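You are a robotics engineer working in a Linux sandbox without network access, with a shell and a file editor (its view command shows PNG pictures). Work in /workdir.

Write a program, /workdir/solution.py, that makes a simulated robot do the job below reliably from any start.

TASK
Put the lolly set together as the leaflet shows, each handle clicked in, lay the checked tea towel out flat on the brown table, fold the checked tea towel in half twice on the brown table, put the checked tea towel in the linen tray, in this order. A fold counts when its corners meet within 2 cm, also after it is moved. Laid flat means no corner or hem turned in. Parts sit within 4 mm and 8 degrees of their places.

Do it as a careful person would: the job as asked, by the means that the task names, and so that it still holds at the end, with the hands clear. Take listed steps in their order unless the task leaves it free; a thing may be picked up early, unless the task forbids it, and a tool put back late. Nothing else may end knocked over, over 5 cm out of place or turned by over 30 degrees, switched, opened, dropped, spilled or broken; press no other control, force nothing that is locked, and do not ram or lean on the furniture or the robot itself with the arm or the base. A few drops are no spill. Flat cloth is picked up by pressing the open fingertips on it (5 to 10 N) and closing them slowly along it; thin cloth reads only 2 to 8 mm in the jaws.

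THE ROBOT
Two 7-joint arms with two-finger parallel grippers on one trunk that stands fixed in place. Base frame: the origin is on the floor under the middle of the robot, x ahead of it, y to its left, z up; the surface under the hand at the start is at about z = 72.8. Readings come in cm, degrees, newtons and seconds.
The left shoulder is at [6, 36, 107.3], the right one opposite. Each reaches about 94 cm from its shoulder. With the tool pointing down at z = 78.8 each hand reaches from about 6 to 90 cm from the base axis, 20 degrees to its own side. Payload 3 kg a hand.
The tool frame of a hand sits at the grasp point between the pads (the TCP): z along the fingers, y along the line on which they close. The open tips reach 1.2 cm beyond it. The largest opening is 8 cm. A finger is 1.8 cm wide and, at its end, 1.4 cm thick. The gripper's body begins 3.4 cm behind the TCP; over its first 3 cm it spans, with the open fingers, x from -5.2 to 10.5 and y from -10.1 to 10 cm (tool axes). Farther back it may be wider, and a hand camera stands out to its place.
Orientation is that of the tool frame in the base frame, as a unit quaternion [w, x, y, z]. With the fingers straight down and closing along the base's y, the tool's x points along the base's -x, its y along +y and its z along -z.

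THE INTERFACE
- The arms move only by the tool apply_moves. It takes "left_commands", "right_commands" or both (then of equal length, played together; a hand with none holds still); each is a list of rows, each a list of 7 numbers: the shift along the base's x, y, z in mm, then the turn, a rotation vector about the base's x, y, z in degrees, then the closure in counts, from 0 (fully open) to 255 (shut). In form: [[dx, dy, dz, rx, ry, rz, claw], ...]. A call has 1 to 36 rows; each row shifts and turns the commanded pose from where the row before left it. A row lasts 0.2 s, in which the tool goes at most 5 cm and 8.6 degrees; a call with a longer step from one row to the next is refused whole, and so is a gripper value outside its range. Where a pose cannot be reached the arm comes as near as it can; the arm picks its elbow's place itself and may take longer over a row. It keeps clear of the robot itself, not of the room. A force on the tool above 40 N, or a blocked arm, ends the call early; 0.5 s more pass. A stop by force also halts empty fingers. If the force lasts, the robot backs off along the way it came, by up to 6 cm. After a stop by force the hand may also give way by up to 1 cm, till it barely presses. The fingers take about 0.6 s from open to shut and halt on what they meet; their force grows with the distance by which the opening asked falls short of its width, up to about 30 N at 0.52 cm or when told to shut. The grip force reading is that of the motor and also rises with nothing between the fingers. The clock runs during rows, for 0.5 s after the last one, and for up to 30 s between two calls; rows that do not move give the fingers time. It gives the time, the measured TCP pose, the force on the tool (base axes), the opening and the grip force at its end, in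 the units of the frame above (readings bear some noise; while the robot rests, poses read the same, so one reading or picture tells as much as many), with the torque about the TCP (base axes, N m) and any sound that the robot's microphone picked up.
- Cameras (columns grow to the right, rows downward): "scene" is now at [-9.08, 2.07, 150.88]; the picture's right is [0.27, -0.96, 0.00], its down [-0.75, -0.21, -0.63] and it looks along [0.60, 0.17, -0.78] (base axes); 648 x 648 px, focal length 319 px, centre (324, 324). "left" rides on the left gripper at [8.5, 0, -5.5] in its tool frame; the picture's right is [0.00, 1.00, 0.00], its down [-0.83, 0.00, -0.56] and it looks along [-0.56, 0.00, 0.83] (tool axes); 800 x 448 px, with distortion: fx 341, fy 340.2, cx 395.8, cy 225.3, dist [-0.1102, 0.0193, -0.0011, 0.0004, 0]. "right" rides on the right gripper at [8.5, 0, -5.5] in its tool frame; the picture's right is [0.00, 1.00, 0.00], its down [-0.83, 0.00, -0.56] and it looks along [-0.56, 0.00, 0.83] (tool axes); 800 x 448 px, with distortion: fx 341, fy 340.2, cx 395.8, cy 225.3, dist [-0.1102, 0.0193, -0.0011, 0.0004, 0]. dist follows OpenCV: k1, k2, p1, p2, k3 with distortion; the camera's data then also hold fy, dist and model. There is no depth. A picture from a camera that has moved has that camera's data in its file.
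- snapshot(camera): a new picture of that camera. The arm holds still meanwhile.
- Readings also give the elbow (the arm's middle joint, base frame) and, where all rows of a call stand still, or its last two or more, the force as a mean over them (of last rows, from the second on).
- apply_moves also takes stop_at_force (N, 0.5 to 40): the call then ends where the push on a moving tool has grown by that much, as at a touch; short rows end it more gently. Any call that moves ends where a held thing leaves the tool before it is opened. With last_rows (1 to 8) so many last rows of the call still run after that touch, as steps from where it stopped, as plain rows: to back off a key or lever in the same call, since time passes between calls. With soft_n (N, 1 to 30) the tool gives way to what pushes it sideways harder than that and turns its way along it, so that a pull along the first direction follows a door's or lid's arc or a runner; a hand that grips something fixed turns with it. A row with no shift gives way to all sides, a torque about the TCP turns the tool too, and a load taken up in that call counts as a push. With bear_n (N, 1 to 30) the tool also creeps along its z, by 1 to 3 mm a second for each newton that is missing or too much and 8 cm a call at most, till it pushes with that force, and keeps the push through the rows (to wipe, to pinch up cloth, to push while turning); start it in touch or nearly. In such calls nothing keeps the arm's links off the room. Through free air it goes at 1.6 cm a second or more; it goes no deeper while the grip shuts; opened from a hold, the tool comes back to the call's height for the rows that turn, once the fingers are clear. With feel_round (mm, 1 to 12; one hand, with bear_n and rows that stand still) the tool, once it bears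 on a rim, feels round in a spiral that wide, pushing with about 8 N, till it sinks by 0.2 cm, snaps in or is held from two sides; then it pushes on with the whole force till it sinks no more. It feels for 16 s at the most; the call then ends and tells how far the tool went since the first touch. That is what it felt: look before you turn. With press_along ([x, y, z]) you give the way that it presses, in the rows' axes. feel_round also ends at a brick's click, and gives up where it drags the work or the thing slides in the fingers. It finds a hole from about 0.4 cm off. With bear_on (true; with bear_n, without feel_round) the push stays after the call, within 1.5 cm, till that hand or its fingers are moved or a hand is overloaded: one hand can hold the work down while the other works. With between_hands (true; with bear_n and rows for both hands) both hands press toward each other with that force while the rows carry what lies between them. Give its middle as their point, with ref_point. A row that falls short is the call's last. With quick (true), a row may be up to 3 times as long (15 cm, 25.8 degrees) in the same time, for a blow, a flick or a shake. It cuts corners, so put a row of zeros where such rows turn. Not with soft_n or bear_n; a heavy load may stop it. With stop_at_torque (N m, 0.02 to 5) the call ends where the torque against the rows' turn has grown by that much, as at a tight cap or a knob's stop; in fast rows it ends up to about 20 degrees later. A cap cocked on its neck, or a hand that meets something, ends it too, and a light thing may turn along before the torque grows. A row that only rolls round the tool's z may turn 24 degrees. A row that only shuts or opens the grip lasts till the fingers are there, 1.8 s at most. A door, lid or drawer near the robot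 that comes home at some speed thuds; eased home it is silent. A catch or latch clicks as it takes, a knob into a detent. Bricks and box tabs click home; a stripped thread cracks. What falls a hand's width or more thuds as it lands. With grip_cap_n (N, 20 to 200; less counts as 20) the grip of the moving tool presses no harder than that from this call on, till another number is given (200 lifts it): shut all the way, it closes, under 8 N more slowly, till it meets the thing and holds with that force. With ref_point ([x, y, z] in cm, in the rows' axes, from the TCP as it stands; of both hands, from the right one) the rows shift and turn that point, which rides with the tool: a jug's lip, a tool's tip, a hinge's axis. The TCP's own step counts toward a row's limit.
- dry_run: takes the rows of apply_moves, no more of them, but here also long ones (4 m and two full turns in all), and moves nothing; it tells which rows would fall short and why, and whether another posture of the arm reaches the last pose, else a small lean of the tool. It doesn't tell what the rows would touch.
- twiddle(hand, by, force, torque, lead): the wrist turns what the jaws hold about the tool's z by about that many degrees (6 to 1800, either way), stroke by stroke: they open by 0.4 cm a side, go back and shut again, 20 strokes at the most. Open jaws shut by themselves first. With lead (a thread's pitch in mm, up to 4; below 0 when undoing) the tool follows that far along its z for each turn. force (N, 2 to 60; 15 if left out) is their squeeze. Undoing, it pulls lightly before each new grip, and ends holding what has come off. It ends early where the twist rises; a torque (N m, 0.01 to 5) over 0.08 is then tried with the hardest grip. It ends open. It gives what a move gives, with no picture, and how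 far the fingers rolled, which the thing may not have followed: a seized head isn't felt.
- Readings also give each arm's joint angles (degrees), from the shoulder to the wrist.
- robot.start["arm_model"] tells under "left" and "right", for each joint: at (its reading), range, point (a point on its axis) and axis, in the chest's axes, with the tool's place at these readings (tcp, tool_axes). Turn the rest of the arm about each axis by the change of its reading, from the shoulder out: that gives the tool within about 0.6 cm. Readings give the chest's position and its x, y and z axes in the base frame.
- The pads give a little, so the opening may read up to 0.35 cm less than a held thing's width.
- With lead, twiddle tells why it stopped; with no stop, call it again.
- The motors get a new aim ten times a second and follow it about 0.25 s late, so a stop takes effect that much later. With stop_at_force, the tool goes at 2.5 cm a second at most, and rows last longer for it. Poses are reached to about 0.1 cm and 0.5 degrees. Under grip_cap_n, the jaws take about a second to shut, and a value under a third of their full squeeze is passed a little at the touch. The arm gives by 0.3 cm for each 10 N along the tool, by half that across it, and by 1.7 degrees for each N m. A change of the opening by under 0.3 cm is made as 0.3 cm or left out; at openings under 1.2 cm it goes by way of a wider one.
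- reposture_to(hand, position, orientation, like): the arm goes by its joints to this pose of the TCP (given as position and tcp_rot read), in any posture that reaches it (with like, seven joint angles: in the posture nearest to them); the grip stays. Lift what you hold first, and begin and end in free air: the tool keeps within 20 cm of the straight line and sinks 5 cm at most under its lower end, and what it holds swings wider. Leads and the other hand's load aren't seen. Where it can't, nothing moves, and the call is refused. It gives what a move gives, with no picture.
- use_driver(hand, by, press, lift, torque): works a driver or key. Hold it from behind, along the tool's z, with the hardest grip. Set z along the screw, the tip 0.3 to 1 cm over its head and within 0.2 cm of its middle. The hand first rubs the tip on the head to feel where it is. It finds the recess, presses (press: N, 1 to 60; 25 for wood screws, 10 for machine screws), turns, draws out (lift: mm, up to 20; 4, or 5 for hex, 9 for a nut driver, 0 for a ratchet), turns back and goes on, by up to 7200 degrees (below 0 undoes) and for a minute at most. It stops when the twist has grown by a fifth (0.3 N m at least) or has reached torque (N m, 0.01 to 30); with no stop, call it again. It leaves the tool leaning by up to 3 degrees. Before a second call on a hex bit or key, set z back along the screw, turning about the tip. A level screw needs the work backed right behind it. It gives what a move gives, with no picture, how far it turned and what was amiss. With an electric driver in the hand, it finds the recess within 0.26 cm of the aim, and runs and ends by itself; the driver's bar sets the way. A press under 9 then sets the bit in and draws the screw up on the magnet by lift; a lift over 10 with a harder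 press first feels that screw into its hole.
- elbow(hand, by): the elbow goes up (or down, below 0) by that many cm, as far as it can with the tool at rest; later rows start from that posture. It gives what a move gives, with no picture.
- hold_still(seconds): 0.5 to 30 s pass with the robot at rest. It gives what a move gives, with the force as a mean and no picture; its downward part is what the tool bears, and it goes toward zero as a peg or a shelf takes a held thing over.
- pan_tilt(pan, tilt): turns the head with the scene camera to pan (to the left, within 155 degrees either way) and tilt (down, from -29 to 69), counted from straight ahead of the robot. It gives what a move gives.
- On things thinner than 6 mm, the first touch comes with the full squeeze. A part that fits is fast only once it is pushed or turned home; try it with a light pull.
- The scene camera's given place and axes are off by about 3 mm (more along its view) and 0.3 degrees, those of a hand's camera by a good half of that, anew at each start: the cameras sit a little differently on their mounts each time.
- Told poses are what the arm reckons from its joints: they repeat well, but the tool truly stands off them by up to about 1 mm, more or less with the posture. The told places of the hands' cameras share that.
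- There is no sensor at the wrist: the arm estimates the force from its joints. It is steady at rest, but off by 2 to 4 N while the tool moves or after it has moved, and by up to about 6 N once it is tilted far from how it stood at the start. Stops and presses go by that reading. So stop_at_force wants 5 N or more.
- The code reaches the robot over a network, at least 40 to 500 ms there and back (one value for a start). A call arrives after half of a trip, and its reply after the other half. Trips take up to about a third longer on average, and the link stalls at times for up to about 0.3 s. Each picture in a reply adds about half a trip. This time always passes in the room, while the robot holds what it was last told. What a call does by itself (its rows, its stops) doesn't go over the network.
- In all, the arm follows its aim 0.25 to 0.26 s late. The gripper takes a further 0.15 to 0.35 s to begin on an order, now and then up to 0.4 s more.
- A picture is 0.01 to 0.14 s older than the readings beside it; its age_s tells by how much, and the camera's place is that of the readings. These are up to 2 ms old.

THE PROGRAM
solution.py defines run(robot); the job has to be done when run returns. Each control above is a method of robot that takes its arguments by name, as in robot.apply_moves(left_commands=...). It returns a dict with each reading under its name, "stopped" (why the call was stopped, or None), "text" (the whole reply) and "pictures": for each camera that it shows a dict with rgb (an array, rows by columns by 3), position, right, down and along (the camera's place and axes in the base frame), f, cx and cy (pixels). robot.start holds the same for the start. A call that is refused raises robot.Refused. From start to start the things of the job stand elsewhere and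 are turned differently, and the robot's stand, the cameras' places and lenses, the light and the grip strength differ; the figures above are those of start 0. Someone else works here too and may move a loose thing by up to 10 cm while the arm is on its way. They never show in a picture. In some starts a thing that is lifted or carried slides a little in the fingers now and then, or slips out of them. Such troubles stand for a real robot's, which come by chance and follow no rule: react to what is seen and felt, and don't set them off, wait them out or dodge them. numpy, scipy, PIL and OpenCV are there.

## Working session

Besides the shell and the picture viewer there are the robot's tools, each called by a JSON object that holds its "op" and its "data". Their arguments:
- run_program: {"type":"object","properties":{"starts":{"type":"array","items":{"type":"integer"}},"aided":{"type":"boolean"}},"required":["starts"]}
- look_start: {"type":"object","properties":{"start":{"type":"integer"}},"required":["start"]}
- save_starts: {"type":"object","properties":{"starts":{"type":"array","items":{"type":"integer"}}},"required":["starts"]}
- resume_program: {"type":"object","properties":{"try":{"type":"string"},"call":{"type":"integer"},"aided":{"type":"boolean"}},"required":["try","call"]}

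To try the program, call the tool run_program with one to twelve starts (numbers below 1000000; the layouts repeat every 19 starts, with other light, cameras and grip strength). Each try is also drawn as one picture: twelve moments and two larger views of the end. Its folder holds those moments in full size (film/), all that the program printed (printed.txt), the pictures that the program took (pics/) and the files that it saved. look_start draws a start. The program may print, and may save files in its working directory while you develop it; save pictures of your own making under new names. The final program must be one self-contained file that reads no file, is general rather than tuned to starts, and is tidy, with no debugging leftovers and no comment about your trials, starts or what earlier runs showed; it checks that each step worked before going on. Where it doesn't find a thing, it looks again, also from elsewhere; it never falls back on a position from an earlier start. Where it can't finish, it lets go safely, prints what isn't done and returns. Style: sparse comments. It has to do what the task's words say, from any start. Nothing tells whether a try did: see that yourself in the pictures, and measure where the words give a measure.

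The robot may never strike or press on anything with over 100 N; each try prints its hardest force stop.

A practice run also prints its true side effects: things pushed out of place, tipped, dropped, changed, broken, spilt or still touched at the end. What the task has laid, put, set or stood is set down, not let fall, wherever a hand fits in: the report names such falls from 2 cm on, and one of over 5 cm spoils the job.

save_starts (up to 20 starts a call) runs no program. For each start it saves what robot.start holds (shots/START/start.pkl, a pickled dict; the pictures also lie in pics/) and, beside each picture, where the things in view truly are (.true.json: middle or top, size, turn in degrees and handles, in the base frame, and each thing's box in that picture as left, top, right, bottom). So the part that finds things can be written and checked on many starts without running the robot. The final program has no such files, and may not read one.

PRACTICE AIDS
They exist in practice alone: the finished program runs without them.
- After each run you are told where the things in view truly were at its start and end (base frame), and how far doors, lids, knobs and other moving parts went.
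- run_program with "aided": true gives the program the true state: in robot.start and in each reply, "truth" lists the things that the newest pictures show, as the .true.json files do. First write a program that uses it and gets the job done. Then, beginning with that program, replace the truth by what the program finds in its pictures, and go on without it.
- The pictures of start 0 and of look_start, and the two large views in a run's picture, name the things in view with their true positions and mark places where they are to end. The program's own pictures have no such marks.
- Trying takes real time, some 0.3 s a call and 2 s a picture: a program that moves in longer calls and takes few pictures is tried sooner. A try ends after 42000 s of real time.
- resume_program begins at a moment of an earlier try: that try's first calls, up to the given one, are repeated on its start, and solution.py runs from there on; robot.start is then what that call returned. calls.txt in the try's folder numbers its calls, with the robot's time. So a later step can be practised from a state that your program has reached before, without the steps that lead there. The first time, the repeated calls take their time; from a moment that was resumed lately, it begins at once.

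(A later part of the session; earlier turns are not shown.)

{"op": "run_program", "data": {"starts": [3,5,12,13,14,15,22,24,9,10,4,16], "aided": true}}

```text
start 3: the program ran to its end; ended at 2291 s after 928 calls; force stops 5, the hardest at 43 N; side effects: none; picture: runs/086_start3/film.png
truly, at the start (base frame, cm): lolly stand middle [63.0, -27.6, 74.4], turned -85.0 degrees; filling funnel middle [51.0, -14.8, 75.0], turned -75.0 degrees; lolly mould middle [49.4, -27.3, 75.9], turned -84.0 degrees; lolly mould middle [51.5, -33.3, 75.9], turned -75.0 degrees; lolly mould middle [51.5, -40.9, 75.9], turned -77.0 degrees; lolly handle middle [61.5, -1.7, 73.9], turned 158.0 degrees; lolly handle middle [60.4, -46.4, 73.9], turned 132.0 degrees; lolly handle middle [71.0, -12.3, 73.9], turned -178.0 degrees; checked tea towel middle [54.2, 15.1, 74.5], its own corners [[47.0, 10.7, 73.2], [54.8, 3.4, 72.3], [64.9, 24.6, 72.3], [46.8, 21.0, 74.9]], 21% lying open; brown table top [71.8, 11.7, 72.3], turned -79.0 degrees; tray top [53.4, 56.0, 72.9], turned -96.0 degrees; drying block middle [75.9, -26.7, 73.8], turned -79.0 degrees
truly, at the end (base frame, cm): lolly stand middle [65.0, -35.7, 74.4], turned -85.0 degrees; filling funnel middle [68.7, -35.4, 76.6], turned 56.0 degrees; lolly mould middle [62.8, -30.3, 76.7], turned 96.0 degrees; lolly mould middle [63.3, -35.9, 76.7], turned 95.0 degrees; lolly mould middle [63.8, -41.5, 76.7], turned 96.0 degrees; lolly handle middle [62.8, -30.3, 79.6], turned 96.0 degrees; lolly handle middle [63.8, -41.5, 79.6], turned 97.0 degrees; lolly handle middle [63.3, -35.9, 79.6], turned 95.0 degrees; checked tea towel middle [56.3, 12.2, 72.6], its own corners [[68.0, 40.3, 72.3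], [36.6, 29.8, 74.3], [43.6, -13.5, 72.3], [75.7, -10.5, 73.4]], 90% lying open; brown table top [71.8, 11.7, 72.3], turned -79.0 degrees; tray top [53.4, 56.0, 72.9], turned -96.0 degrees
Not done: the towel does not come to lie flat

start 5: the program ran to its end; ended at 2321 s after 1000 calls; force stops 6, the hardest at 58 N; side effects: none; picture: runs/086_start5/film.png
truly, at the start (base frame, cm): lolly stand middle [60.4, -19.5, 74.7], turned 81.0 degrees; filling funnel middle [35.9, -26.0, 75.3], turned -92.0 degrees; lolly mould middle [47.7, -21.2, 76.2], turned -92.0 degrees; lolly mould middle [43.5, -29.9, 76.2], turned -131.0 degrees; lolly mould middle [38.1, -48.9, 76.2], turned -92.0 degrees; lolly handle middle [42.8, -33.3, 74.2], turned -168.0 degrees; lolly handle middle [67.0, -39.0, 74.2], turned 25.0 degrees; lolly handle middle [59.2, -55.9, 74.2], turned 117.0 degrees; checked tea towel middle [52.1, 3.1, 74.8], its own corners [[42.5, 1.3, 72.7], [48.6, -10.2, 73.3], [64.3, 8.8, 72.7], [51.7, 16.6, 72.9]], 25% lying open; brown table top [66.9, -2.7, 72.6], turned -101.0 degrees; tray top [69.3, 44.1, 73.2], turned -117.0 degrees; drying block middle [56.3, -39.9, 74.1], turned -101.0 degrees; linen tray middle [69.3, 44.1, 74.4], turned -117.0 degrees; lolly set leaflet middle [83.8, -39.8, 85.9], turned -99.0 degrees
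truly, at the end (base frame, cm): lolly stand middle [38.5, -45.3, 74.7], turned 81.0 degrees; filling funnel middle [34.8, -44.6, 76.9], turned -144.0 degrees; lolly mould middle [39.2, -51.0, 77.0], turned -99.0 degrees; lolly mould middle [40.1, -45.5, 77.0], turned -99.0 degrees; lolly mould middle [41.0, -40.0, 77.0], turned 81.0 degrees; lolly handle middle [40.1, -45.5, 80.0], turned 81.0 degrees; lolly handle middle [41.0, -40.0, 80.0], turned 81.0 degrees; lolly handle middle [39.2, -51.0, 80.0], turned 80.0 degrees; checked tea towel middle [51.5, 1.8, 73.0], its own corners [[60.6, -27.3, 72.7], [29.6, -17.5, 72.7], [40.6, 29.1, 74.4], [73.2, 22.7, 72.7]], 90% lying open; brown table top [66.9, -2.7, 72.6], turned -101.0 degrees; tray top [69.3, 44.1, 73.2], turned -117.0 degrees
Lolly set: a handle has to be put down where there is more room; looking again.
Lolly set: a handle has to be put down where there is more room; looking again.
Not done: the towel does not come to lie flat

start 12: the program ran to its end; ended at 3714 s after 1318 calls; force stops 2, the hardest at 40 N; side effects: none; picture: runs/086_start12/film.png
truly, at the start (base frame, cm): lolly stand middle [54.6, -48.9, 75.2], turned -92.0 degrees; filling funnel middle [46.9, -25.6, 75.8], turned -81.0 degrees; lolly mould middle [54.1, -29.7, 76.7], turned -94.0 degrees; lolly mould middle [42.5, -43.4, 76.7], turned -106.0 degrees; lolly mould middle [40.8, -54.7, 76.7], turned -67.0 degrees; lolly handle middle [49.8, -66.2, 74.7], turned 57.0 degrees; lolly handle middle [68.7, -27.7, 74.7], turned 33.0 degrees; lolly handle middle [71.2, -66.3, 74.7], turned -37.0 degrees; checked tea towel middle [65.9, -8.3, 75.2], its own corners [[58.9, -14.6, 73.2], [69.7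, -19.7, 76.4], [72.1, 2.3, 73.2], [63.0, -4.1, 77.9]], 24% lying open; brown table top [78.6, -14.6, 73.1], turned -102.0 degrees; tray top [74.7, 31.3, 73.7], turned -121.0 degrees; drying block middle [67.5, -51.6, 74.6], turned -102.0 degrees; lolly set leaflet middle [93.2, -49.8, 86.3], turned -103.0 degrees
truly, at the end (base frame, cm): lolly stand middle [54.8, -59.0, 75.2], turned -92.0 degrees; filling funnel middle [58.7, -59.1, 77.4], turned -118.0 degrees; lolly mould middle [53.5, -53.3, 77.5], turned 88.0 degrees; lolly mould middle [53.1, -64.6, 77.5], turned -92.0 degrees; lolly mould middle [53.3, -59.0, 77.5], turned -92.0 degrees; lolly handle middle [53.3, -59.0, 80.4], turned -92.0 degrees; lolly handle middle [53.5, -53.3, 80.4], turned 88.0 degrees; lolly handle middle [53.1, -64.6, 80.4], turned -92.0 degrees; checked tea towel middle [69.7, -21.2, 74.8], its own corners [[66.9, -12.8, 73.2], [67.0, -14.0, 73.6], [59.2, -22.6, 73.9], [66.1, -32.3, 79.1]], 24% lying open; brown table top [78.6, -14.6, 73.1], turned -102.0 degrees; tray top [74.7, 31.3, 73.7], turned -121.0 degrees
Lolly set: a handle has to be put down where there is more room; looking again.
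Not done: the towel does not come to lie flat

start 13: the program ran to its end; ended at 2191 s after 915 calls; force stops 0; side effects: none; picture: runs/086_start13/film.png
truly, at the start (base frame, cm): lolly stand middle [63.2, -24.7, 75.1], turned -84.0 degrees; filling funnel middle [46.2, -9.8, 75.7], turned -95.0 degrees; lolly mould middle [55.9, -9.8, 76.6], turned -90.0 degrees; lolly mould middle [51.9, -18.6, 76.6], turned -96.0 degrees; lolly mould middle [50.9, -37.4, 76.6], turned -78.0 degrees; lolly handle middle [54.1, 0.1, 74.6], turned 65.0 degrees; lolly handle middle [62.6, -42.0, 74.6], turned 114.0 degrees; lolly handle middle [68.7, -7.9, 74.6], turned 146.0 degrees; checked tea towel middle [65.1, 17.1, 75.1], its own corners [[56.9, 12.7, 73.1], [64.3, 4.2, 74.3], [75.3, 28.1, 73.1], [60.7, 28.8, 73.2]], 25% lying open; brown table top [74.2, 15.3, 73.0], turned -84.0 degrees; tray top [60.6, 60.0, 73.6], turned -95.0 degrees; drying block middle [75.0, -23.3, 74.5], turned -84.0 degrees; lolly set leaflet middle [95.6, -16.6, 86.2], turned -72.0 degrees
truly, at the end (base frame, cm): lolly stand middle [62.9, -34.5, 75.1], turned -85.0 degrees; filling funnel middle [66.6, -34.2, 77.3], turned 117.0 degrees; lolly mould middle [60.8, -29.1, 77.4], turned 95.0 degrees; lolly mould middle [61.3, -34.6, 77.4], turned 95.0 degrees; lolly mould middle [61.8, -40.3, 77.4], turned 95.0 degrees; lolly handle middle [60.8, -29.1, 80.3], turned 95.0 degrees; lolly handle middle [61.8, -40.3, 80.3], turned -85.0 degrees; lolly handle middle [61.3, -34.6, 80.3], turned 95.0 degrees; checked tea towel middle [58.3, 12.4, 73.5], its own corners [[45.9, -12.1, 73.7], [73.6, -11.6, 74.1], [73.3, 39.2, 73.1], [41.3, 32.7, 73.1]], 84%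 lying open; brown table top [74.2, 15.3, 73.0], turned -84.0 degrees; tray top [60.6, 60.0, 73.6], turned -95.0 degrees
Not done: the towel does not come to lie flat

start 14: the program ran to its end; ended at 3557 s after 1412 calls; force stops 4, the hardest at 40 N; side effects: du towel is still touched; picture: runs/086_start14/film.png
truly, at the start (base frame, cm): lolly stand middle [58.5, -27.6, 74.7], turned -8.0 degrees; filling funnel middle [40.2, -34.3, 75.3], turned -103.0 degrees; lolly mould middle [39.8, -43.5, 76.2], turned -91.0 degrees; lolly mould middle [40.8, -50.5, 76.2], turned -103.0 degrees; lolly mould middle [39.1, -59.0, 76.2], turned -77.0 degrees; lolly handle middle [49.8, -37.2, 74.2], turned 17.0 degrees; lolly handle middle [48.4, -57.4, 74.2], turned 69.0 degrees; lolly handle middle [63.2, -71.5, 74.2], turned -68.0 degrees; checked tea towel middle [69.2, -8.4, 74.7], its own corners [[61.9, -11.6, 72.7], [72.9, -20.6, 73.9], [77.8, 1.1, 72.8], [65.4, -0.4, 77.3]], 22% lying open; brown table top [75.1, -16.3, 72.6], turned -101.0 degrees; tray top [73.9, 26.3, 73.2], turned -111.0 degrees; drying block middle [64.2, -53.3, 74.1], turned -101.0 degrees
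truly, at the end (base frame, cm): lolly stand middle [44.7, -55.3, 74.7], turned -8.0 degrees; filling funnel middle [45.3, -51.6, 76.9], turned -136.0 degrees; lolly mould middle [50.0, -57.6, 77.0], turned -8.0 degrees; lolly mould middle [44.5, -56.8, 77.0], turned -8.0 degrees; lolly mould middle [38.9, -56.0, 77.0], turned -8.0 degrees; lolly handle middle [50.0, -57.6, 79.9], turned -8.0 degrees; lolly handle middle [38.9, -56.0, 79.9], turned -8.0 degrees; lolly handle middle [44.5, -56.8, 79.9], turned -8.0 degrees; checked tea towel middle [62.3, -20.4, 79.2], its own corners [[67.6, 1.1, 74.0], [58.1, -15.4, 72.7], [57.3, -35.8, 102.1], [53.9, -31.0, 73.1]], 19% lying open; brown table top [75.1, -16.3, 72.6], turned -101.0 degrees; tray top [73.9, 26.3, 73.2], turned -111.0 degrees; linen tray middle [73.9, 26.3, 74.4], turned -111.0 degrees; drying block middle [64.2, -53.3, 74.1], turned -101.0 degrees; lolly set leaflet middle [86.2, -57.7, 85.9], turned -109.0 degrees
Lolly set: a handle has to be put down where there is more room; looking again.
Lolly set: a handle has to be put down where there is more room; looking again.
EXC TimeoutError()

start 15: the program ran to its end; ended at 2093 s after 849 calls; force stops 9, the hardest at 40 N; side effects: none; picture: runs/086_start15/film.png
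truly, at the start (base frame, cm): lolly stand middle [54.6, -35.0, 74.9], turned -114.0 degrees; filling funnel middle [45.9, -16.1, 75.5], turned -112.0 degrees; lolly mould middle [44.5, -30.6, 76.4], turned -105.0 degrees; lolly mould middle [48.0, -49.8, 76.4], turned -118.0 degrees; lolly mould middle [39.8, -34.5, 76.4], turned -111.0 degrees; lolly handle middle [60.7, -20.6, 74.4], turned 177.0 degrees; lolly handle middle [74.2, -28.6, 74.4], turned 101.0 degrees; lolly handle middle [63.5, -58.3, 74.4], turned -44.0 degrees; checked tea towel middle [72.4, 1.5, 74.9], its own corners [[65.0, -5.5, 72.9], [76.4, -12.1, 76.0], [79.9, 12.8, 72.9], [65.2, 17.0, 72.9]], 29% lying open; brown table top [78.0, -6.4, 72.8], turned -103.0 degrees; tray top [72.7, 34.8, 73.4], turned -88.0 degrees; linen tray middle [72.7, 34.8, 74.5], turned -88.0 degrees; drying block middle [65.8, -43.1, 74.3], turned -103.0 degrees
truly, at the end (base frame, cm): lolly stand middle [46.9, -51.3, 74.9], turned -114.0 degrees; filling funnel middle [50.3, -52.8, 77.1], turned -42.0 degrees; lolly mould middle [45.5, -50.6, 77.2], turned 66.0 degrees; lolly mould middle [47.8, -45.5, 77.2], turned -114.0 degrees; lolly mould middle [43.2, -55.7, 77.2], turned 65.0 degrees; lolly handle middle [43.2, -55.7, 80.1], turned 65.0 degrees; lolly handle middle [45.5, -50.6, 80.1], turned 66.0 degrees; lolly handle middle [47.8, -45.5, 80.1], turned 66.0 degrees; checked tea towel middle [62.7, -5.1, 73.2], its own corners [[43.3, -28.0, 72.9], [74.9, -30.9, 72.9], [77.8, 19.3, 73.1], [48.0, 19.8, 74.4]], 89% lying open; brown table top [78.0, -6.4, 72.8], turned -103.0 degrees; tray top [72.7, 34.8, 73.4], turned -88.0 degrees
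Lolly set: a handle has to be put down where there is more room; looking again.
Not done: the towel does not come to lie flat

start 22: the program ran to its end; ended at 3550 s after 1260 calls; force stops 3, the hardest at 49 N; side effects: du towel is still touched; picture: runs/086_start22/film.png
truly, at the start (base frame, cm): lolly stand middle [67.9, -26.6, 76.0], turned -85.0 degrees; filling funnel middle [55.9, -13.8, 76.6], turned -75.0 degrees; lolly mould middle [54.3, -26.3, 77.5], turned -84.0 degrees; lolly mould middle [56.4, -32.3, 77.5], turned -75.0 degrees; lolly mould middle [56.4, -39.9, 77.5], turned -77.0 degrees; lolly handle middle [66.4, -0.7, 75.5], turned 158.0 degrees; lolly handle middle [65.3, -45.5, 75.5], turned 132.0 degrees; lolly handle middle [75.9, -11.4, 75.5], turned -178.0 degrees; checked tea towel middle [59.1, 16.1, 76.2], its own corners [[51.9, 11.7, 74.8], [59.7, 4.4, 74.0], [69.8, 25.5, 74.0], [51.7, 22.0, 76.6]], 21% lying open; brown table top [76.7, 12.7, 73.9], turned -79.0 degrees; tray top [58.3, 57.0, 74.5], turned -96.0 degrees; drying block middle [80.8, -25.7, 75.4], turned -79.0 degrees
truly, at the end (base frame, cm): lolly stand middle [68.1, -32.6, 76.0], turned -85.0 degrees; filling funnel middle [71.9, -32.3, 78.2], turned 47.0 degrees; lolly mould middle [66.0, -27.2, 78.3], turned 95.0 degrees; lolly mould middle [66.5, -32.7, 78.3], turned -85.0 degrees; lolly mould middle [66.9, -38.3, 78.3], turned 94.0 degrees; lolly handle middle [66.0, -27.2, 81.2], turned 95.0 degrees; lolly handle middle [66.9, -38.3, 81.2], turned -86.0 degrees; lolly handle middle [66.5, -32.7, 81.2], turned 95.0 degrees; checked tea towel middle [90.9, 7.5, 102.2], its own corners [[97.3, -15.5, 84.6], [89.7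, -7.7, 110.0], [85.2, 37.0, 111.8], [85.4, 8.0, 100.3]], 16% lying open; brown table top [76.7, 12.7, 73.9], turned -79.0 degrees; tray top [58.3, 57.0, 74.5], turned -96.0 degrees; lolly set leaflet middle [102.5, -15.7, 87.2], turned -80.0 degrees; drying block middle [80.8, -25.7, 75.4], turned -79.0 degrees
EXC TimeoutError()

start 24: the program ran to its end; ended at 2295 s after 951 calls; force stops 7, the hardest at 40 N; side effects: none; picture: runs/086_start24/film.png
truly, at the start (base frame, cm): lolly stand middle [66.2, -15.5, 74.2], turned 81.0 degrees; filling funnel middle [41.7, -22.0, 74.8], turned -92.0 degrees; lolly mould middle [53.5, -17.2, 75.7], turned -92.0 degrees; lolly mould middle [49.4, -25.9, 75.7], turned -131.0 degrees; lolly mould middle [43.9, -45.0, 75.7], turned -92.0 degrees; lolly handle middle [48.7, -29.3, 73.7], turned -168.0 degrees; lolly handle middle [72.9, -35.0, 73.7], turned 25.0 degrees; lolly handle middle [65.1, -51.9, 73.7], turned 117.0 degrees; checked tea towel middle [57.9, 7.1, 74.2], its own corners [[48.3, 5.3, 72.2], [54.4, -6.2, 72.7], [70.1, 12.7, 72.2], [57.6, 20.6, 72.3]], 25% lying open; brown table top [72.7, 1.3, 72.1], turned -101.0 degrees; tray top [75.1, 48.1, 72.7], turned -117.0 degrees; drying block middle [62.2, -35.9, 73.6], turned -101.0 degrees; lolly set leaflet middle [89.6, -35.8, 85.3], turned -99.0 degrees
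truly, at the end (base frame, cm): lolly stand middle [40.3, -39.6, 74.2], turned 81.0 degrees; filling funnel middle [36.6, -39.0, 76.4], turned 162.0 degrees; lolly mould middle [41.9, -39.9, 76.5], turned -99.0 degrees; lolly mould middle [41.1, -45.3, 76.5], turned -99.0 degrees; lolly mould middle [42.7, -34.3, 76.5], turned 82.0 degrees; lolly handle middle [41.9, -39.9, 79.4], turned 81.0 degrees; lolly handle middle [42.7, -34.3, 79.4], turned 82.0 degrees; lolly handle middle [41.1, -45.3, 79.4], turned 81.0 degrees; checked tea towel middle [55.2, 4.6, 72.4], its own corners [[33.1, -15.9, 72.2], [62.5, -22.6, 72.2], [70.9, 27.2, 72.2], [42.8, 32.0, 73.4]], 88% lying open; brown table top [72.7, 1.3, 72.1], turned -101.0 degrees; tray top [75.1, 48.1, 72.7], turned -117.0 degrees
Lolly set: a handle has to be put down where there is more room; looking again.
Lolly set: a handle has to be put down where there is more room; looking again.
Not done: the towel does not come to lie flat

start 9: the program ran to its end; ended at 2423 s after 928 calls; force stops 5, the hardest at 40 N; side effects: none; picture: runs/086_start9/film.png
truly, at the start (base frame, cm): 
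truly, at the end (base frame, cm): lolly stand middle [45.8, -50.2, 74.3], turned 74.0 degrees; filling funnel middle [42.2, -49.3, 76.5], turned 89.0 degrees; lolly mould middle [45.8, -56.1, 76.6], turned -106.0 degrees; lolly mould middle [49.0, -45.2, 76.6], turned 74.0 degrees; lolly mould middle [47.4, -50.6, 76.6], turned -106.0 degrees; lolly handle middle [45.8, -56.1, 79.5], turned -105.0 degrees; lolly handle middle [47.4, -50.6, 79.5], turned 74.0 degrees; lolly handle middle [49.0, -45.2, 79.5], turned 74.0 degrees; checked tea towel middle [45.6, -4.3, 72.4], its own corners [[62.7, 21.9, 72.3], [28.6, 20.1, 72.3], [28.5, -29.9, 73.6], [60.8, -29.6, 73.6]], 93% lying open; brown table top [62.2, -4.8, 72.2], turned -91.0 degrees; tray top [58.7, 39.1, 72.8], turned -96.0 degrees
Lolly set: a handle has to be put down where there is more room; looking again.
Lolly set: a funnel is not where it was; looking again.
Not done: the towel does not come to lie flat

start 10: the program ran to its end; ended at 704 s after 327 calls; force stops 0; side effects: none; picture: runs/086_start10/film.png
truly, at the start (base frame, cm): 
truly, at the end (base frame, cm): lolly stand middle [78.2, -24.3, 75.0], turned 172.0 degrees; filling funnel middle [77.7, -28.0, 77.2], turned 54.0 degrees; lolly mould middle [78.5, -22.7, 77.3], turned 172.0 degrees; lolly mould middle [73.0, -21.9, 77.3], turned 172.0 degrees; lolly mould middle [84.0, -23.4, 77.3], turned 172.0 degrees; lolly handle middle [78.5, -22.7, 80.2], turned 172.0 degrees; lolly handle middle [84.0, -23.4, 80.2], turned -8.0 degrees; lolly handle middle [73.0, -21.9, 80.2], turned -8.0 degrees; checked tea towel middle [51.7, 35.8, 75.2], its own corners [[43.2, 31.5, 73.0], [58.3, 26.2, 73.0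], [59.0, 45.0, 73.0], [44.8, 45.8, 73.3]], 23% lying open; brown table top [69.4, 30.0, 72.9], turned -75.0 degrees; tray top [51.7, 74.7, 73.5], turned -60.0 degrees
Lolly set: a move was stopped: stopped in row 7 (right hand): the held thing left the tool; the commanded pose is now the measured one; looking again.
Lolly set: a handle has to be put down where there is more room; looking again.
Not done: a goal is out of the left arm's reach

start 4: the program ran to its end; ended at 3060 s after 1082 calls; force stops 8, the hardest at 42 N; side effects: none; picture: runs/086_start4/film.png
truly, at the start (base frame, cm): 
truly, at the end (base frame, cm): lolly stand middle [43.5, -47.9, 74.3], turned 129.0 degrees; filling funnel middle [40.6, -50.3, 76.5], turned -32.0 degrees; lolly mould middle [44.7, -46.9, 76.6], turned -51.0 degrees; lolly mould middle [41.2, -42.6, 76.6], turned -51.0 degrees; lolly mould middle [48.3, -51.3, 76.6], turned -51.0 degrees; lolly handle middle [44.7, -46.9, 79.5], turned -50.0 degrees; lolly handle middle [48.3, -51.3, 79.5], turned -51.0 degrees; lolly handle middle [41.2, -42.6, 79.5], turned -50.0 degrees; checked tea towel middle [53.7, 0.0, 72.6], its own corners [[70.0, 25.7, 72.3], [42.6, 21.7, 74.6], [36.2, -24.4, 74.0], [69.2, -25.5, 72.7]], 85% lying open; brown table top [72.4, -1.0, 72.2], turned -103.0 degrees; tray top [69.7, 38.3, 72.8], turned -91.0 degrees
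Lolly set: a handle has to be put down where there is more room; looking again.
Lolly set: a funnel is not where it was; looking again.
Not done: the towel does not come to lie flat

start 16: the program ran to its end; ended at 936 s after 397 calls; force stops 1, the hardest at 41 N; side effects: none; picture: runs/086_start16/film.png
truly, at the start (base frame, cm): 
truly, at the end (base frame, cm): 
Lolly set: the right hand met something on the way to the mould; looking again.
Lolly set: a handle did not click in; looking again.
Lolly set: a move was stopped: stopped in row 24 (right hand): the held thing left the tool; the commanded pose is now the measured one; looking again.
Lolly set: a move was stopped: stopped in row 22 (right hand): the held thing left the tool; the commanded pose is now the measured one; looking again.
Lolly set: a move was stopped: stopped in row 19 (right hand): the held thing left the tool; the commanded pose is now the measured one; looking again.
Lolly set: a handle has to be put down where there is more room; looking again.
Not done: a move was stopped: stopped in row 19 (right hand): the held thing left the tool; the commanded pose is now the measured one
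```

```bash
cd /workdir; ls; ls dev src; wc -l src/*.py; ls runs | tail -30
```

```text
dev
old
pics
runs
shots
solution.py
src
start0
dev:
a.png
b.png
build.sh
bx.sh
col.pkl
ctx.py
e.py
ed.py
fake.py
hm.py
l.sh
last.sh
lay.pkl
lib.py
ll.sh
m1.py
m10.py
m11.py
m12.py
m13.py
m14.py
m15.py
m16.py
m17.py
m18.py
m19.py
m2.py
m20.py
m21.py
m22.py
m3.py
m4.py
m5.py
m6.py
m7.py
m8.py
m9.py
mont.py
par.sh
pv.py
sh.sh
tools.py
v.py
w1.py
w2.py
w3.py
w4.py
x1.py
x10.py
x11.py
x12.py
x13.py
x14.py
x2.py
x20.py
x21.py
x22.py
x23.py
x23b.py
x24.py
x25.py
x25b.py
x26.py
x27.py
x3.py
x4.py
x5.py
x6.py
x7.py
x8.py
x9.py
xe.py
xm.py
xt.py
xu.py
z.py
zh.sh
zz.sh

src:
00_core.py
01_dev.py
05_rig.py
10_vision.py
12_models.py
14_fit.py
16_world.py
18_room.py
20_grasps.py
22_lolly.py
30_cloth.py
32_towel.py
34_fold.py
35_rim.py
36_stow.py
90_run.py
95_dev.py
   274 src/00_core.py
    44 src/01_dev.py
   138 src/05_rig.py
   169 src/10_vision.py
    82 src/12_models.py
    90 src/14_fit.py
   208 src/16_world.py
   290 src/18_room.py
    85 src/20_grasps.py
   438 src/22_lolly.py
    99 src/30_cloth.py
   346 src/32_towel.py
   103 src/34_fold.py
   174 src/35_rim.py
    45 src/36_stow.py
    45 src/90_run.py
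     7 src/95_dev.py
  2637 total
076_start13
077_start13
078_start13
079_start13
080_start5
080_start9
081_start13
082_start10
082_start11
082_start12
082_start13
082_start16
082_start5
082_start8
082_start9
083_start13
084_start13
085_start13
086_start10
086_start12
086_start13
086_start14
086_start15
086_start16
086_start22
086_start24
086_start3
086_start4
086_start5
086_start9
```

```bash
cd /workdir; cat src/32_towel.py
```

```text
# ---------------------------------------------------------------- handling the towel

class Stance:
    """How a hand stands on the towel to pinch up a ridge."""

    def __init__(self, cost, tool, joints, turn):
        self.cost, self.tool, self.joints, self.turn = cost, tool, joints, turn


class Towel:
    """Moves of the hands on the towel, about a clear site on the table.

    A grip is a spot, the way that the pinched ridge runs from it and the opening of the jaws.
    """

    ROLL_ROOM = 80

    def __init__(self, room):
        self.room, self.rig = room, room.rig
        self.site = room.towel_site()
        self.edge = -(inverse(room.table.pose) @ self.site)[0, 3]
        self.centre = float(np.clip(-self.site[1, 3], -8, 8))
        self.held = {}

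    def at(self, ahead, left, height=0.0):
        return apply(self.site, [ahead, left, height])

    def way(self, ahead, left):
        return self.site[:3, :3] @ unit([ahead, left, 0])

    def tips(self, hand):
        return backed(self.rig.pose(hand), -TIP)[:3, 3]

    def overview(self):
        self.room.park()
        for turn in (0, 25, -25):
            self.rig.turn_head(bearing(self.at(9, 0)) + turn, 50)
            picture = self.rig.look("scene")
            self.room.heap = find_heap(picture, self.room.table)
            with contextlib.suppress(Failure):
                return Outline(self.room, picture)
        raise Failure("the towel is not on the table")

    def close_view(self, hand, target, inward, distance, height=0.2):
        stances = self.stances(hand, target + 2 * inward, inward, 6.0)
        yaw = bearing(inward) + (stances[0].turn if stances else 0)
        pictures = self.room.look_at(hand, target + 0.2 * distance * heading(yaw), distance, [yaw], lean=-18)
        if not pictures:
            raise Failure(f"the {hand} camera cannot be brought over the towel")
        return Outline(self.room, pictures[0], height)

    def stances(self, hand, spot, ridge, width):
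        room, arm, options = self.room, self.rig.arms[hand], list(itertools.product((0, 180), (0, 12, -12, 24, -24, 35, -35)))
        tools = [backed(down(spot, bearing(ridge) + turn, lean), TIP) for turn, lean in options]
        tools = [shifted(tool, (room.z - fingers(tool, width)[0].lowest) * Z) for tool in tools]
        joints, slack = arm.solve(tools)
        slack = np.minimum(slack, arm.solve([shifted(tool, 6 * Z) for tool in tools], joints)[1])
        points, found = room.obstacles(), []
        for (turn, lean), tool, q, spare in zip(options, tools, joints, slack):
            if spare > 4:
                parts = hand_parts(tool, width)
                free = min(clearance(parts, points), room.arm_room(hand, q, points), parts[-1].lowest - room.z - 1)
                cost = abs(lean) / 40 + turn / 900 + max(20 - spare, 0) / 20 + max(self.ROLL_ROOM - arm.roll_room(q), 0) / 50
                found.append(Stance(cost + tightness(free, 1.0), tool, q, turn))
        return sorted((s for s in found if s.cost < np.inf), key=lambda s: s.cost)

    def together(self, choices):
        """The cost of the stances, one for each hand, that go together best, and those stances."""
        best = np.inf, None
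        for stances in itertools.product(*choices.values()):
            cost, plan = sum(s.cost for s in stances), dict(zip(choices, stances))
            if cost < best[0]:
                cost += tightness(self.room.room_between({h: plan[h].joints if h in plan else self.rig.joints(h) for h in HANDS}), 4.0)
                best = min(best, (cost, plan), key=lambda b: b[0])
        return best

    def pinch_plan(self, grips):
        return self.together({hand: self.stances(hand, *grip) for hand, grip in grips.items()})

    def pinch(self, grips):
        room, rig, (_, plan) = self.room, self.rig, self.pinch_plan(grips)
        if plan is None:
            raise Failure("the hands cannot get at the towel")
        rig.asked.update({hand: grip[2] for hand, grip in grips.items()})
        room.travel({h: shifted(s.tool, 5 * Z) for h, s in plan.items()}, {h: s.joints for h, s in plan.items()})
        rig.move_both({h: shifted(s.tool, 1.3 * Z) for h, s in plan.items()}, speed=0.5, settle=0, stop_at_force=7)
        for hand, stance in plan.items():
            rig.probe(hand, shifted(stance.tool, -0.6 * Z), 0.16, 6)
        touched = np.array([rig.place(h)[2] - s.tool[2, 3] for h, s in plan.items()])  #D
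        rows = {hand: [] for hand in plan}
        for share, hand in itertools.product([1, 1, *np.linspace(1, 0, int(2 * max(rig.asked[h] for h in plan)) + 2), 0, 0], plan):
            rig.asked[hand] = share * grips[hand][2]
            rows[hand].append(rig.row(hand))
        if rig.send(rows, bear_n=5, press_along=[0, 0, -1]):
            log("   SPIKE", rig.state["stopped"][:80])  #D
            rig.grip(plan, 0.0)
        rig.move_both({hand: shifted(rig.pose(hand), 0.8 * Z) for hand in plan})
        log("pinch", *plan, "w", np.array([g[2] for g in grips.values()]), "touch", touched, "lean", [(round(angle_between(s.tool[:3, 2], -Z)), s.turn) for s in plan.values()], [rig.opening(h) for h in plan])  #D
        self.held.update({hand: stance.turn for hand, stance in plan.items()})
        self.check_holds()

    def check_holds(self):
        lost = [hand for hand in self.held if self.rig.opening(hand) < 0.06]
        for hand in lost:
            del self.held[hand]
        if lost:
            raise Failure(f"the towel is not in the {lost[0]} hand")

    def holds(self, hand, point, ridge, last):
        """Stances that bring the fingertips to a point, those first in which the tool leans and turns least."""
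        room, arm, wished = self.room, self.rig.arms[hand], down(point, bearing(ridge) + last.turn)
        hinge = np.cross(point - arm.shoulder, Z)
        turns = np.array(list(itertools.product((0, 12, 25, 40, 55, 70, -15, -30, -45), (0, 25, -25, 55, -55, 95, -95, 140, -140))))
        tools = [backed(frame(point, rot(hinge, tilt) @ rot(Z, spin) @ wished[:3, :3]), TIP) for tilt, spin in turns]
        tools = [shifted(t, max(0.0, point[2] - min(f.lowest for f in fingers(t, 1.0))) * Z) for t in tools]
        joints, slack = arm.solve(tools, last.joints)
        costs = np.abs(turns) @ [1, 1.2] + 2 * np.maximum(16 - slack, 0) + np.maximum(np.abs(joints - last.joints).max(1) - 110, 0)
        points = room.obstacles()
        for k in np.argsort(costs):
            parts = hand_parts(tools[k], 1.0)
            if slack[k] > 3 and min(clearance(parts, points), room.arm_room(hand, joints[k], points), parts[-1].lowest - room.z) > 0.3:
                yield Stance(costs[k] / 40, tools[k], joints[k], last.turn)

    def track(self, ways, plan):
        """Costs and stances along ways, whose stops are points for the fingertips with the way that the pinched ridge is to run."""
        for stops in zip(*ways.values()):
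            cost, plan = self.together({h: itertools.islice(self.holds(h, *stop, plan[h]), 9) for h, stop in zip(ways, stops)})
            if plan is None:
                raise Failure("the arms cannot take the towel where it should go")
            yield cost, plan

    def carry(self, ways, speed=3.0, smooth=6, **options):
        track = list(self.track(ways, {h: Stance(0, self.rig.pose(h), self.rig.joints(h), self.held[h]) for h in ways}))
        goals = {hand: [plan[hand].tool for _, plan in track] for hand in ways}
        stopped = self.rig.move_both(goals, speed=speed, smooth=smooth, **options)
        self.check_holds()
        if not (stopped and options):
            self.room.check(stopped, {})
            self.room.go({hand: poses[-1] for hand, poses in goals.items() if not self.rig.is_at(hand, poses[-1])})

    def release(self, hands, width=6.0):
        hands = list(hands)
        self.rig.grip(hands, width, wait=3)
        for hand in hands:
            self.held.pop(hand, None)
        self.room.go({hand: shifted(backed(self.rig.pose(hand), 2), 4 * Z) for hand in hands}, speed=1.5)

    def put_down(self):
        """Lowers onto the table whatever the hands still hold of the towel."""
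        for ahead in (4, 0, 8):
            with contextlib.suppress(Failure):
                self.check_holds()
                if self.held:
                    lefts = {h: -8 + 9 * SIDE[h] * (len(self.held) - 1) for h in self.held}
                    self.room.park(set(HANDS) - set(self.held))
                    self.carry({h: [(self.at(ahead, left, height), self.way(0, -SIDE[h]))
                                    for height in (max(self.tips(h)[2] - self.room.z, 38), 4)] for h, left in lefts.items()}, speed=2.0)
                break
        self.release(self.held) if self.held else None

    def middle_grips(self, corners, width, depth):
        """Both ways to give the hands the middles of two opposite sides."""
        ends = (corners[::2] + corners[1::2]) / 2
        line = unit(ends[1] - ends[0])
        grips = [(ends[0] + depth * line, line, width), (ends[1] - depth * line, -line, width)]
        return [dict(zip(HANDS, order)) for order in (grips, grips[::-1])]

    def measure(self, corners, height=0.2):
        """Looks closely at the corners, two with each hand; returns where they are and how much each lacks of its tip."""
        self.room.park()
        grips = min(self.middle_grips(corners, 6.0, 0.0), key=lambda g: self.pinch_plan(g)[0])
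        inwards = unit(unit(np.roll(corners, 1, 0) - corners) + unit(np.roll(corners, -1, 0) - corners))
        found, lacks = corners.copy(), np.zeros(4)
        for hand, (middle, line, _) in grips.items():
            self.room.park([OTHER[hand]])
            outline = self.close_view(hand, middle, line, 0.55 * norm(corners[0] - corners[1]), height)
            for k in np.argsort(norm(corners - middle))[:2]:
                found[k] = outline.square(outline.corner_like(corners[k], inwards[k], 6.0).tip, inwards[k])
                lacks[k] = -outline.reach(found[k], inwards[k])
        true(self, f"measured {' '.join('%.1f,%.1f' % tuple(p[:2]) for p in apply(inverse(self.site), found))} sides {sides_of(found)} lacks {lacks} |")  #D
        return found, lacks


class Spreading(Towel):
    """Lets gravity find the corners, then lays the towel down by one long edge."""

    def spread(self):
        """Returns the corners of the towel once it lies flat."""
        relays = 0
        for _ in range(12):
            outline = self.overview()
            pose, length, width, dents = outline.sheet()
            corners, share = apply(pose, np.sign(CORNERS) * [width / 2, length / 2, 0]), outline.area / (LONG * SHORT)
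            true(self, f"SHEET {share:.2f} {length:.1f} {width:.1f} corners {dents[:, 0]} hems {dents[:, 4:-4].max(1)} at {apply(inverse(self.site), pose[:3, 3])[:2]} {gap(pose, self.site)[1]:.0f} |", None)  #D
            try:
                across = gap(pose, self.site)[1] < 35
                if across and share > 0.9 and dents[:, 0].max() < 2.8 and dents[:, 4:-4].max() < 1.8:
                    self.smooth(corners)
                    corners, lacks = self.measure(corners)
                    if lacks.max() < 0.8 and np.abs(sides_of(corners) - [LONG, SHORT] * 2).max() < 1.3:
                        return corners
                    dents[:, 0] = lacks
                if across and share > 0.65 and length > LONG - 8 and relays < 3:
                    relays += 1
                    for hand, corner in zip(HANDS, corners[::-1]):
                        self.take_corner(hand, corner, self.way(1, -SIDE[hand]), 9.0)
                else:
                    relays = 0
                    self.unfold(outline)
                self.lay_out()
            except Failure as trouble:
                true(self, f"TROUBLE {trouble}")  #D
                self.put_down()
        raise Failure("the towel does not come to lie flat")

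    def take_corner(self, hand, tip, inward, within):
        for depth in (1.6, 2.0, 2.6):
            outline = self.close_view(hand, tip, inward, 18 + within)
            corner = outline.corner_like(tip, inward, within)
            true(self, f"corner {hand} {apply(inverse(self.site), corner.tip)[:2]} {bearing(corner.inward):.0f} angle {corner.angle:.0f} off {norm(corner.tip - tip):.1f} |", None)  #D
            spot, width = outline.span(corner, depth)
            others = set(self.held)
            try:
                return self.pinch({hand: (spot, corner.inward, min(width + 1.2, OPEN))})
            except Failure:
                if set(self.held) != others:
                    raise
                tip, inward = corner.tip, corner.inward
                self.room.go({hand: self.room.raised(self.rig.pose(hand), 7)})
        raise Failure(f"the {hand} hand gets no hold of the towel")

    def unfold(self, outline):
        hand = self.take_any(outline)
        for _ in range(7):
            length = self.take_lowest(hand)
            hand = OTHER[hand]
            if length > DIAGONAL - 8 and self.stretch() > DIAGONAL - 7:
                hand = self.show_flaps()
                self.release([hand])
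                self.take_corner(hand, self.at(self.edge + 5, self.centre / 2 + 10.5 * SIDE[hand]), self.way(1, 0), 9.0)
                return
        raise Failure("the towel does not come open")

    def take_any(self, outline):
        plans = [(self.pinch_plan({hand: (c.tip + 2 * c.inward, c.inward, OPEN)})[0] + abs(c.angle - 80) / 60, hand, c)
                 for c in outline.corners(150) for hand in HANDS]
        for _, hand, corner in sorted(plans, key=lambda plan: plan[0])[:3]:
            with contextlib.suppress(Failure):
                self.room.park([OTHER[hand]])
                self.take_corner(hand, corner.tip, corner.inward, 7.0)
                return hand
        raise Failure("no corner of the towel can be taken")

    def take_lowest(self, hand):
        """Hangs the towel from one hand, trails its lowest corner on the table and takes that with the other.

        Returns how long the towel hung down.
        """
        other, side = OTHER[hand], SIDE[hand]
        inward = self.way(0, -side)
        if other in self.held:
            self.carry({h: [(self.at(0, self.centre + 14 * SIDE[h], 20 if h == hand else 10), self.way(0, -SIDE[h]))] for h in HANDS})
            self.release([other])
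        self.room.park([other])
        feet = [self.at(0, self.centre + side * left) for left in range(-14, 12, 2)]
        foot = next((f for f in feet if self.rig.arms[hand].span(f) < 80), feet[-1])
        self.carry({hand: [(at_height(self.rig.place(hand), self.room.z + 36), inward), (foot + (DIAGONAL + 3) * Z, inward)]})
        length = self.hanging_length(hand)
        true(self, f"hang {length:.1f} |", None)  #D
        self.carry({hand: [(foot - way * inward + max(length + height, 14) * Z, inward)
                           for way, height in ((0, 1), (28, -13), (42, -24))]}, speed=2.2)
        rim = Outline(self.room, self.rig.look("scene")).points
        self.take_corner(other, rim[np.argmax(rim @ inward)], -inward, 8.0)
        return length

    def hanging_length(self, hand):
        picture, top = self.rig.look("scene"), self.rig.place(hand)
        try:
            rim = Outline(self.room, picture).points
        except Failure:
            return DIAGONAL / 2
        heights = picture.on_plane(picture.project(rim), top, unit(at_height(top - picture.eye, 0)))[:, 2]
        return float(np.clip(top[2] - TIP - heights.min(), DIAGONAL / 2, DIAGONAL - 1))

    def diagonal(self, *stops):
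        return {h: [(self.at(ahead, self.centre / 2 + SIDE[h] * half, height), self.way(0, -SIDE[h])) for ahead, half, height in stops]
                for h in HANDS}

    def stretch(self):
        """Pulls the towel taut between the hands; returns their distance."""
        self.carry(self.diagonal((0, 19, 28), (13, 21, 37)))
        self.carry(self.diagonal((13, DIAGONAL / 2 - 2.5, 35)), stop_at_force=9)
        log("stretch", norm(self.tips("left") - self.tips("right")), self.rig.force("left"), self.rig.force("right"), bool(self.rig.state["stopped"]))  #D
        return norm(self.tips("left") - self.tips("right"))

    def show_flaps(self):
        """Draws the free corners of the diagonally held towel over the table's rim; returns the hand next to the upper one."""
        self.carry(self.diagonal((self.edge - 6, 27.5, 35)), speed=2.0)
        self.rig.rest(1.5)
        self.carry(self.diagonal((self.edge - 6, 27.5, 20)), speed=2.0, smooth=2)
        self.carry(self.diagonal((self.edge + 25, 27, 13), (self.edge + 31, 25.5, 7)), speed=2.0, smooth=3)
        outline = Outline(self.room, self.rig.look("scene"))
        slant = wrap(outline.weave(self.at(self.edge + 21, self.centre / 2), 5) - bearing(self.way(1, 0)), 90)
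        true(self, f"flaps {slant:.0f} |", None)  #D
        return "right" if slant < 0 else "left"

    def long_edge(self, *stops):
        return {h: [(self.at(ahead, SIDE[h] * (LONG / 2 - slack), height), self.way(1, -SIDE[h])) for ahead, slack, height in stops]
                for h in HANDS}

    def lay_out(self):
        """Hangs the towel from its long edge and draws it onto the site from behind."""
        self.carry(self.long_edge((-3, 6, 25), (18, 4, SHORT + 3)))
        slack, end = self.tauten(), max(self.edge + 3, -2 - SHORT / 2)
        self.carry(self.long_edge((22, slack, SHORT + 0.5)), smooth=2)
        self.rig.rest(1.0)
        true(self, "sheet |")  #D
        self.carry(self.long_edge((14, slack, SHORT - 5), (end + 5, slack, 5), (end, slack + 0.3, 0.6)), speed=3.0, smooth=3)
        true(self, "laid |", "right")  #D
        self.release(HANDS)

    def tauten(self):
        """Draws the held long edge straight without stretching it; returns how far each hand is to stay inside its end."""
        rig, across, pull = self.rig, self.way(0, 1), 0.0
        for _ in range(int((LONG - 2.4 - norm(self.tips("left") - self.tips("right"))) / 0.8)):
            rig.move_both({h: shifted(rig.pose(h), 0.4 * SIDE[h] * across) for h in HANDS}, settle=2)
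            pull = (rig.force("right") - rig.force("left")) @ across / 2
            if pull > 4.5:
                break
        log("   taut", norm(self.tips("left") - self.tips("right")), pull)  #D
        return (LONG - norm(self.tips("left") - self.tips("right"))) / 2 + max(pull - 1.5, 0) / 8

    def smooth(self, corners):
        """Presses the creases that pinches leave out of the corners."""
        room, rig = self.room, self.rig
        for hand, tip in zip(HANDS + HANDS[::-1], corners):
            inward = self.way(*-np.sign(apply(inverse(self.site), tip))[:2])
            _, plan = self.pinch_plan({hand: (tip + 2 * inward, inward, 4.0)})
            for depth, rig.asked[hand] in ((2.0, 3.6), (0.0, 1.3)) * bool(plan):
                tool = shifted(plan[hand].tool, depth * inward)
                room.travel({hand: shifted(tool, 4 * Z)}, {hand: plan[hand].joints})
                rig.move(hand, shifted(tool, 1.5 * Z), speed=0.5, settle=0)
                rig.probe(hand, shifted(tool, -0.4 * Z), 0.2, 7)
                rig.move(hand, shifted(tool, 4 * Z), speed=1.5)
```

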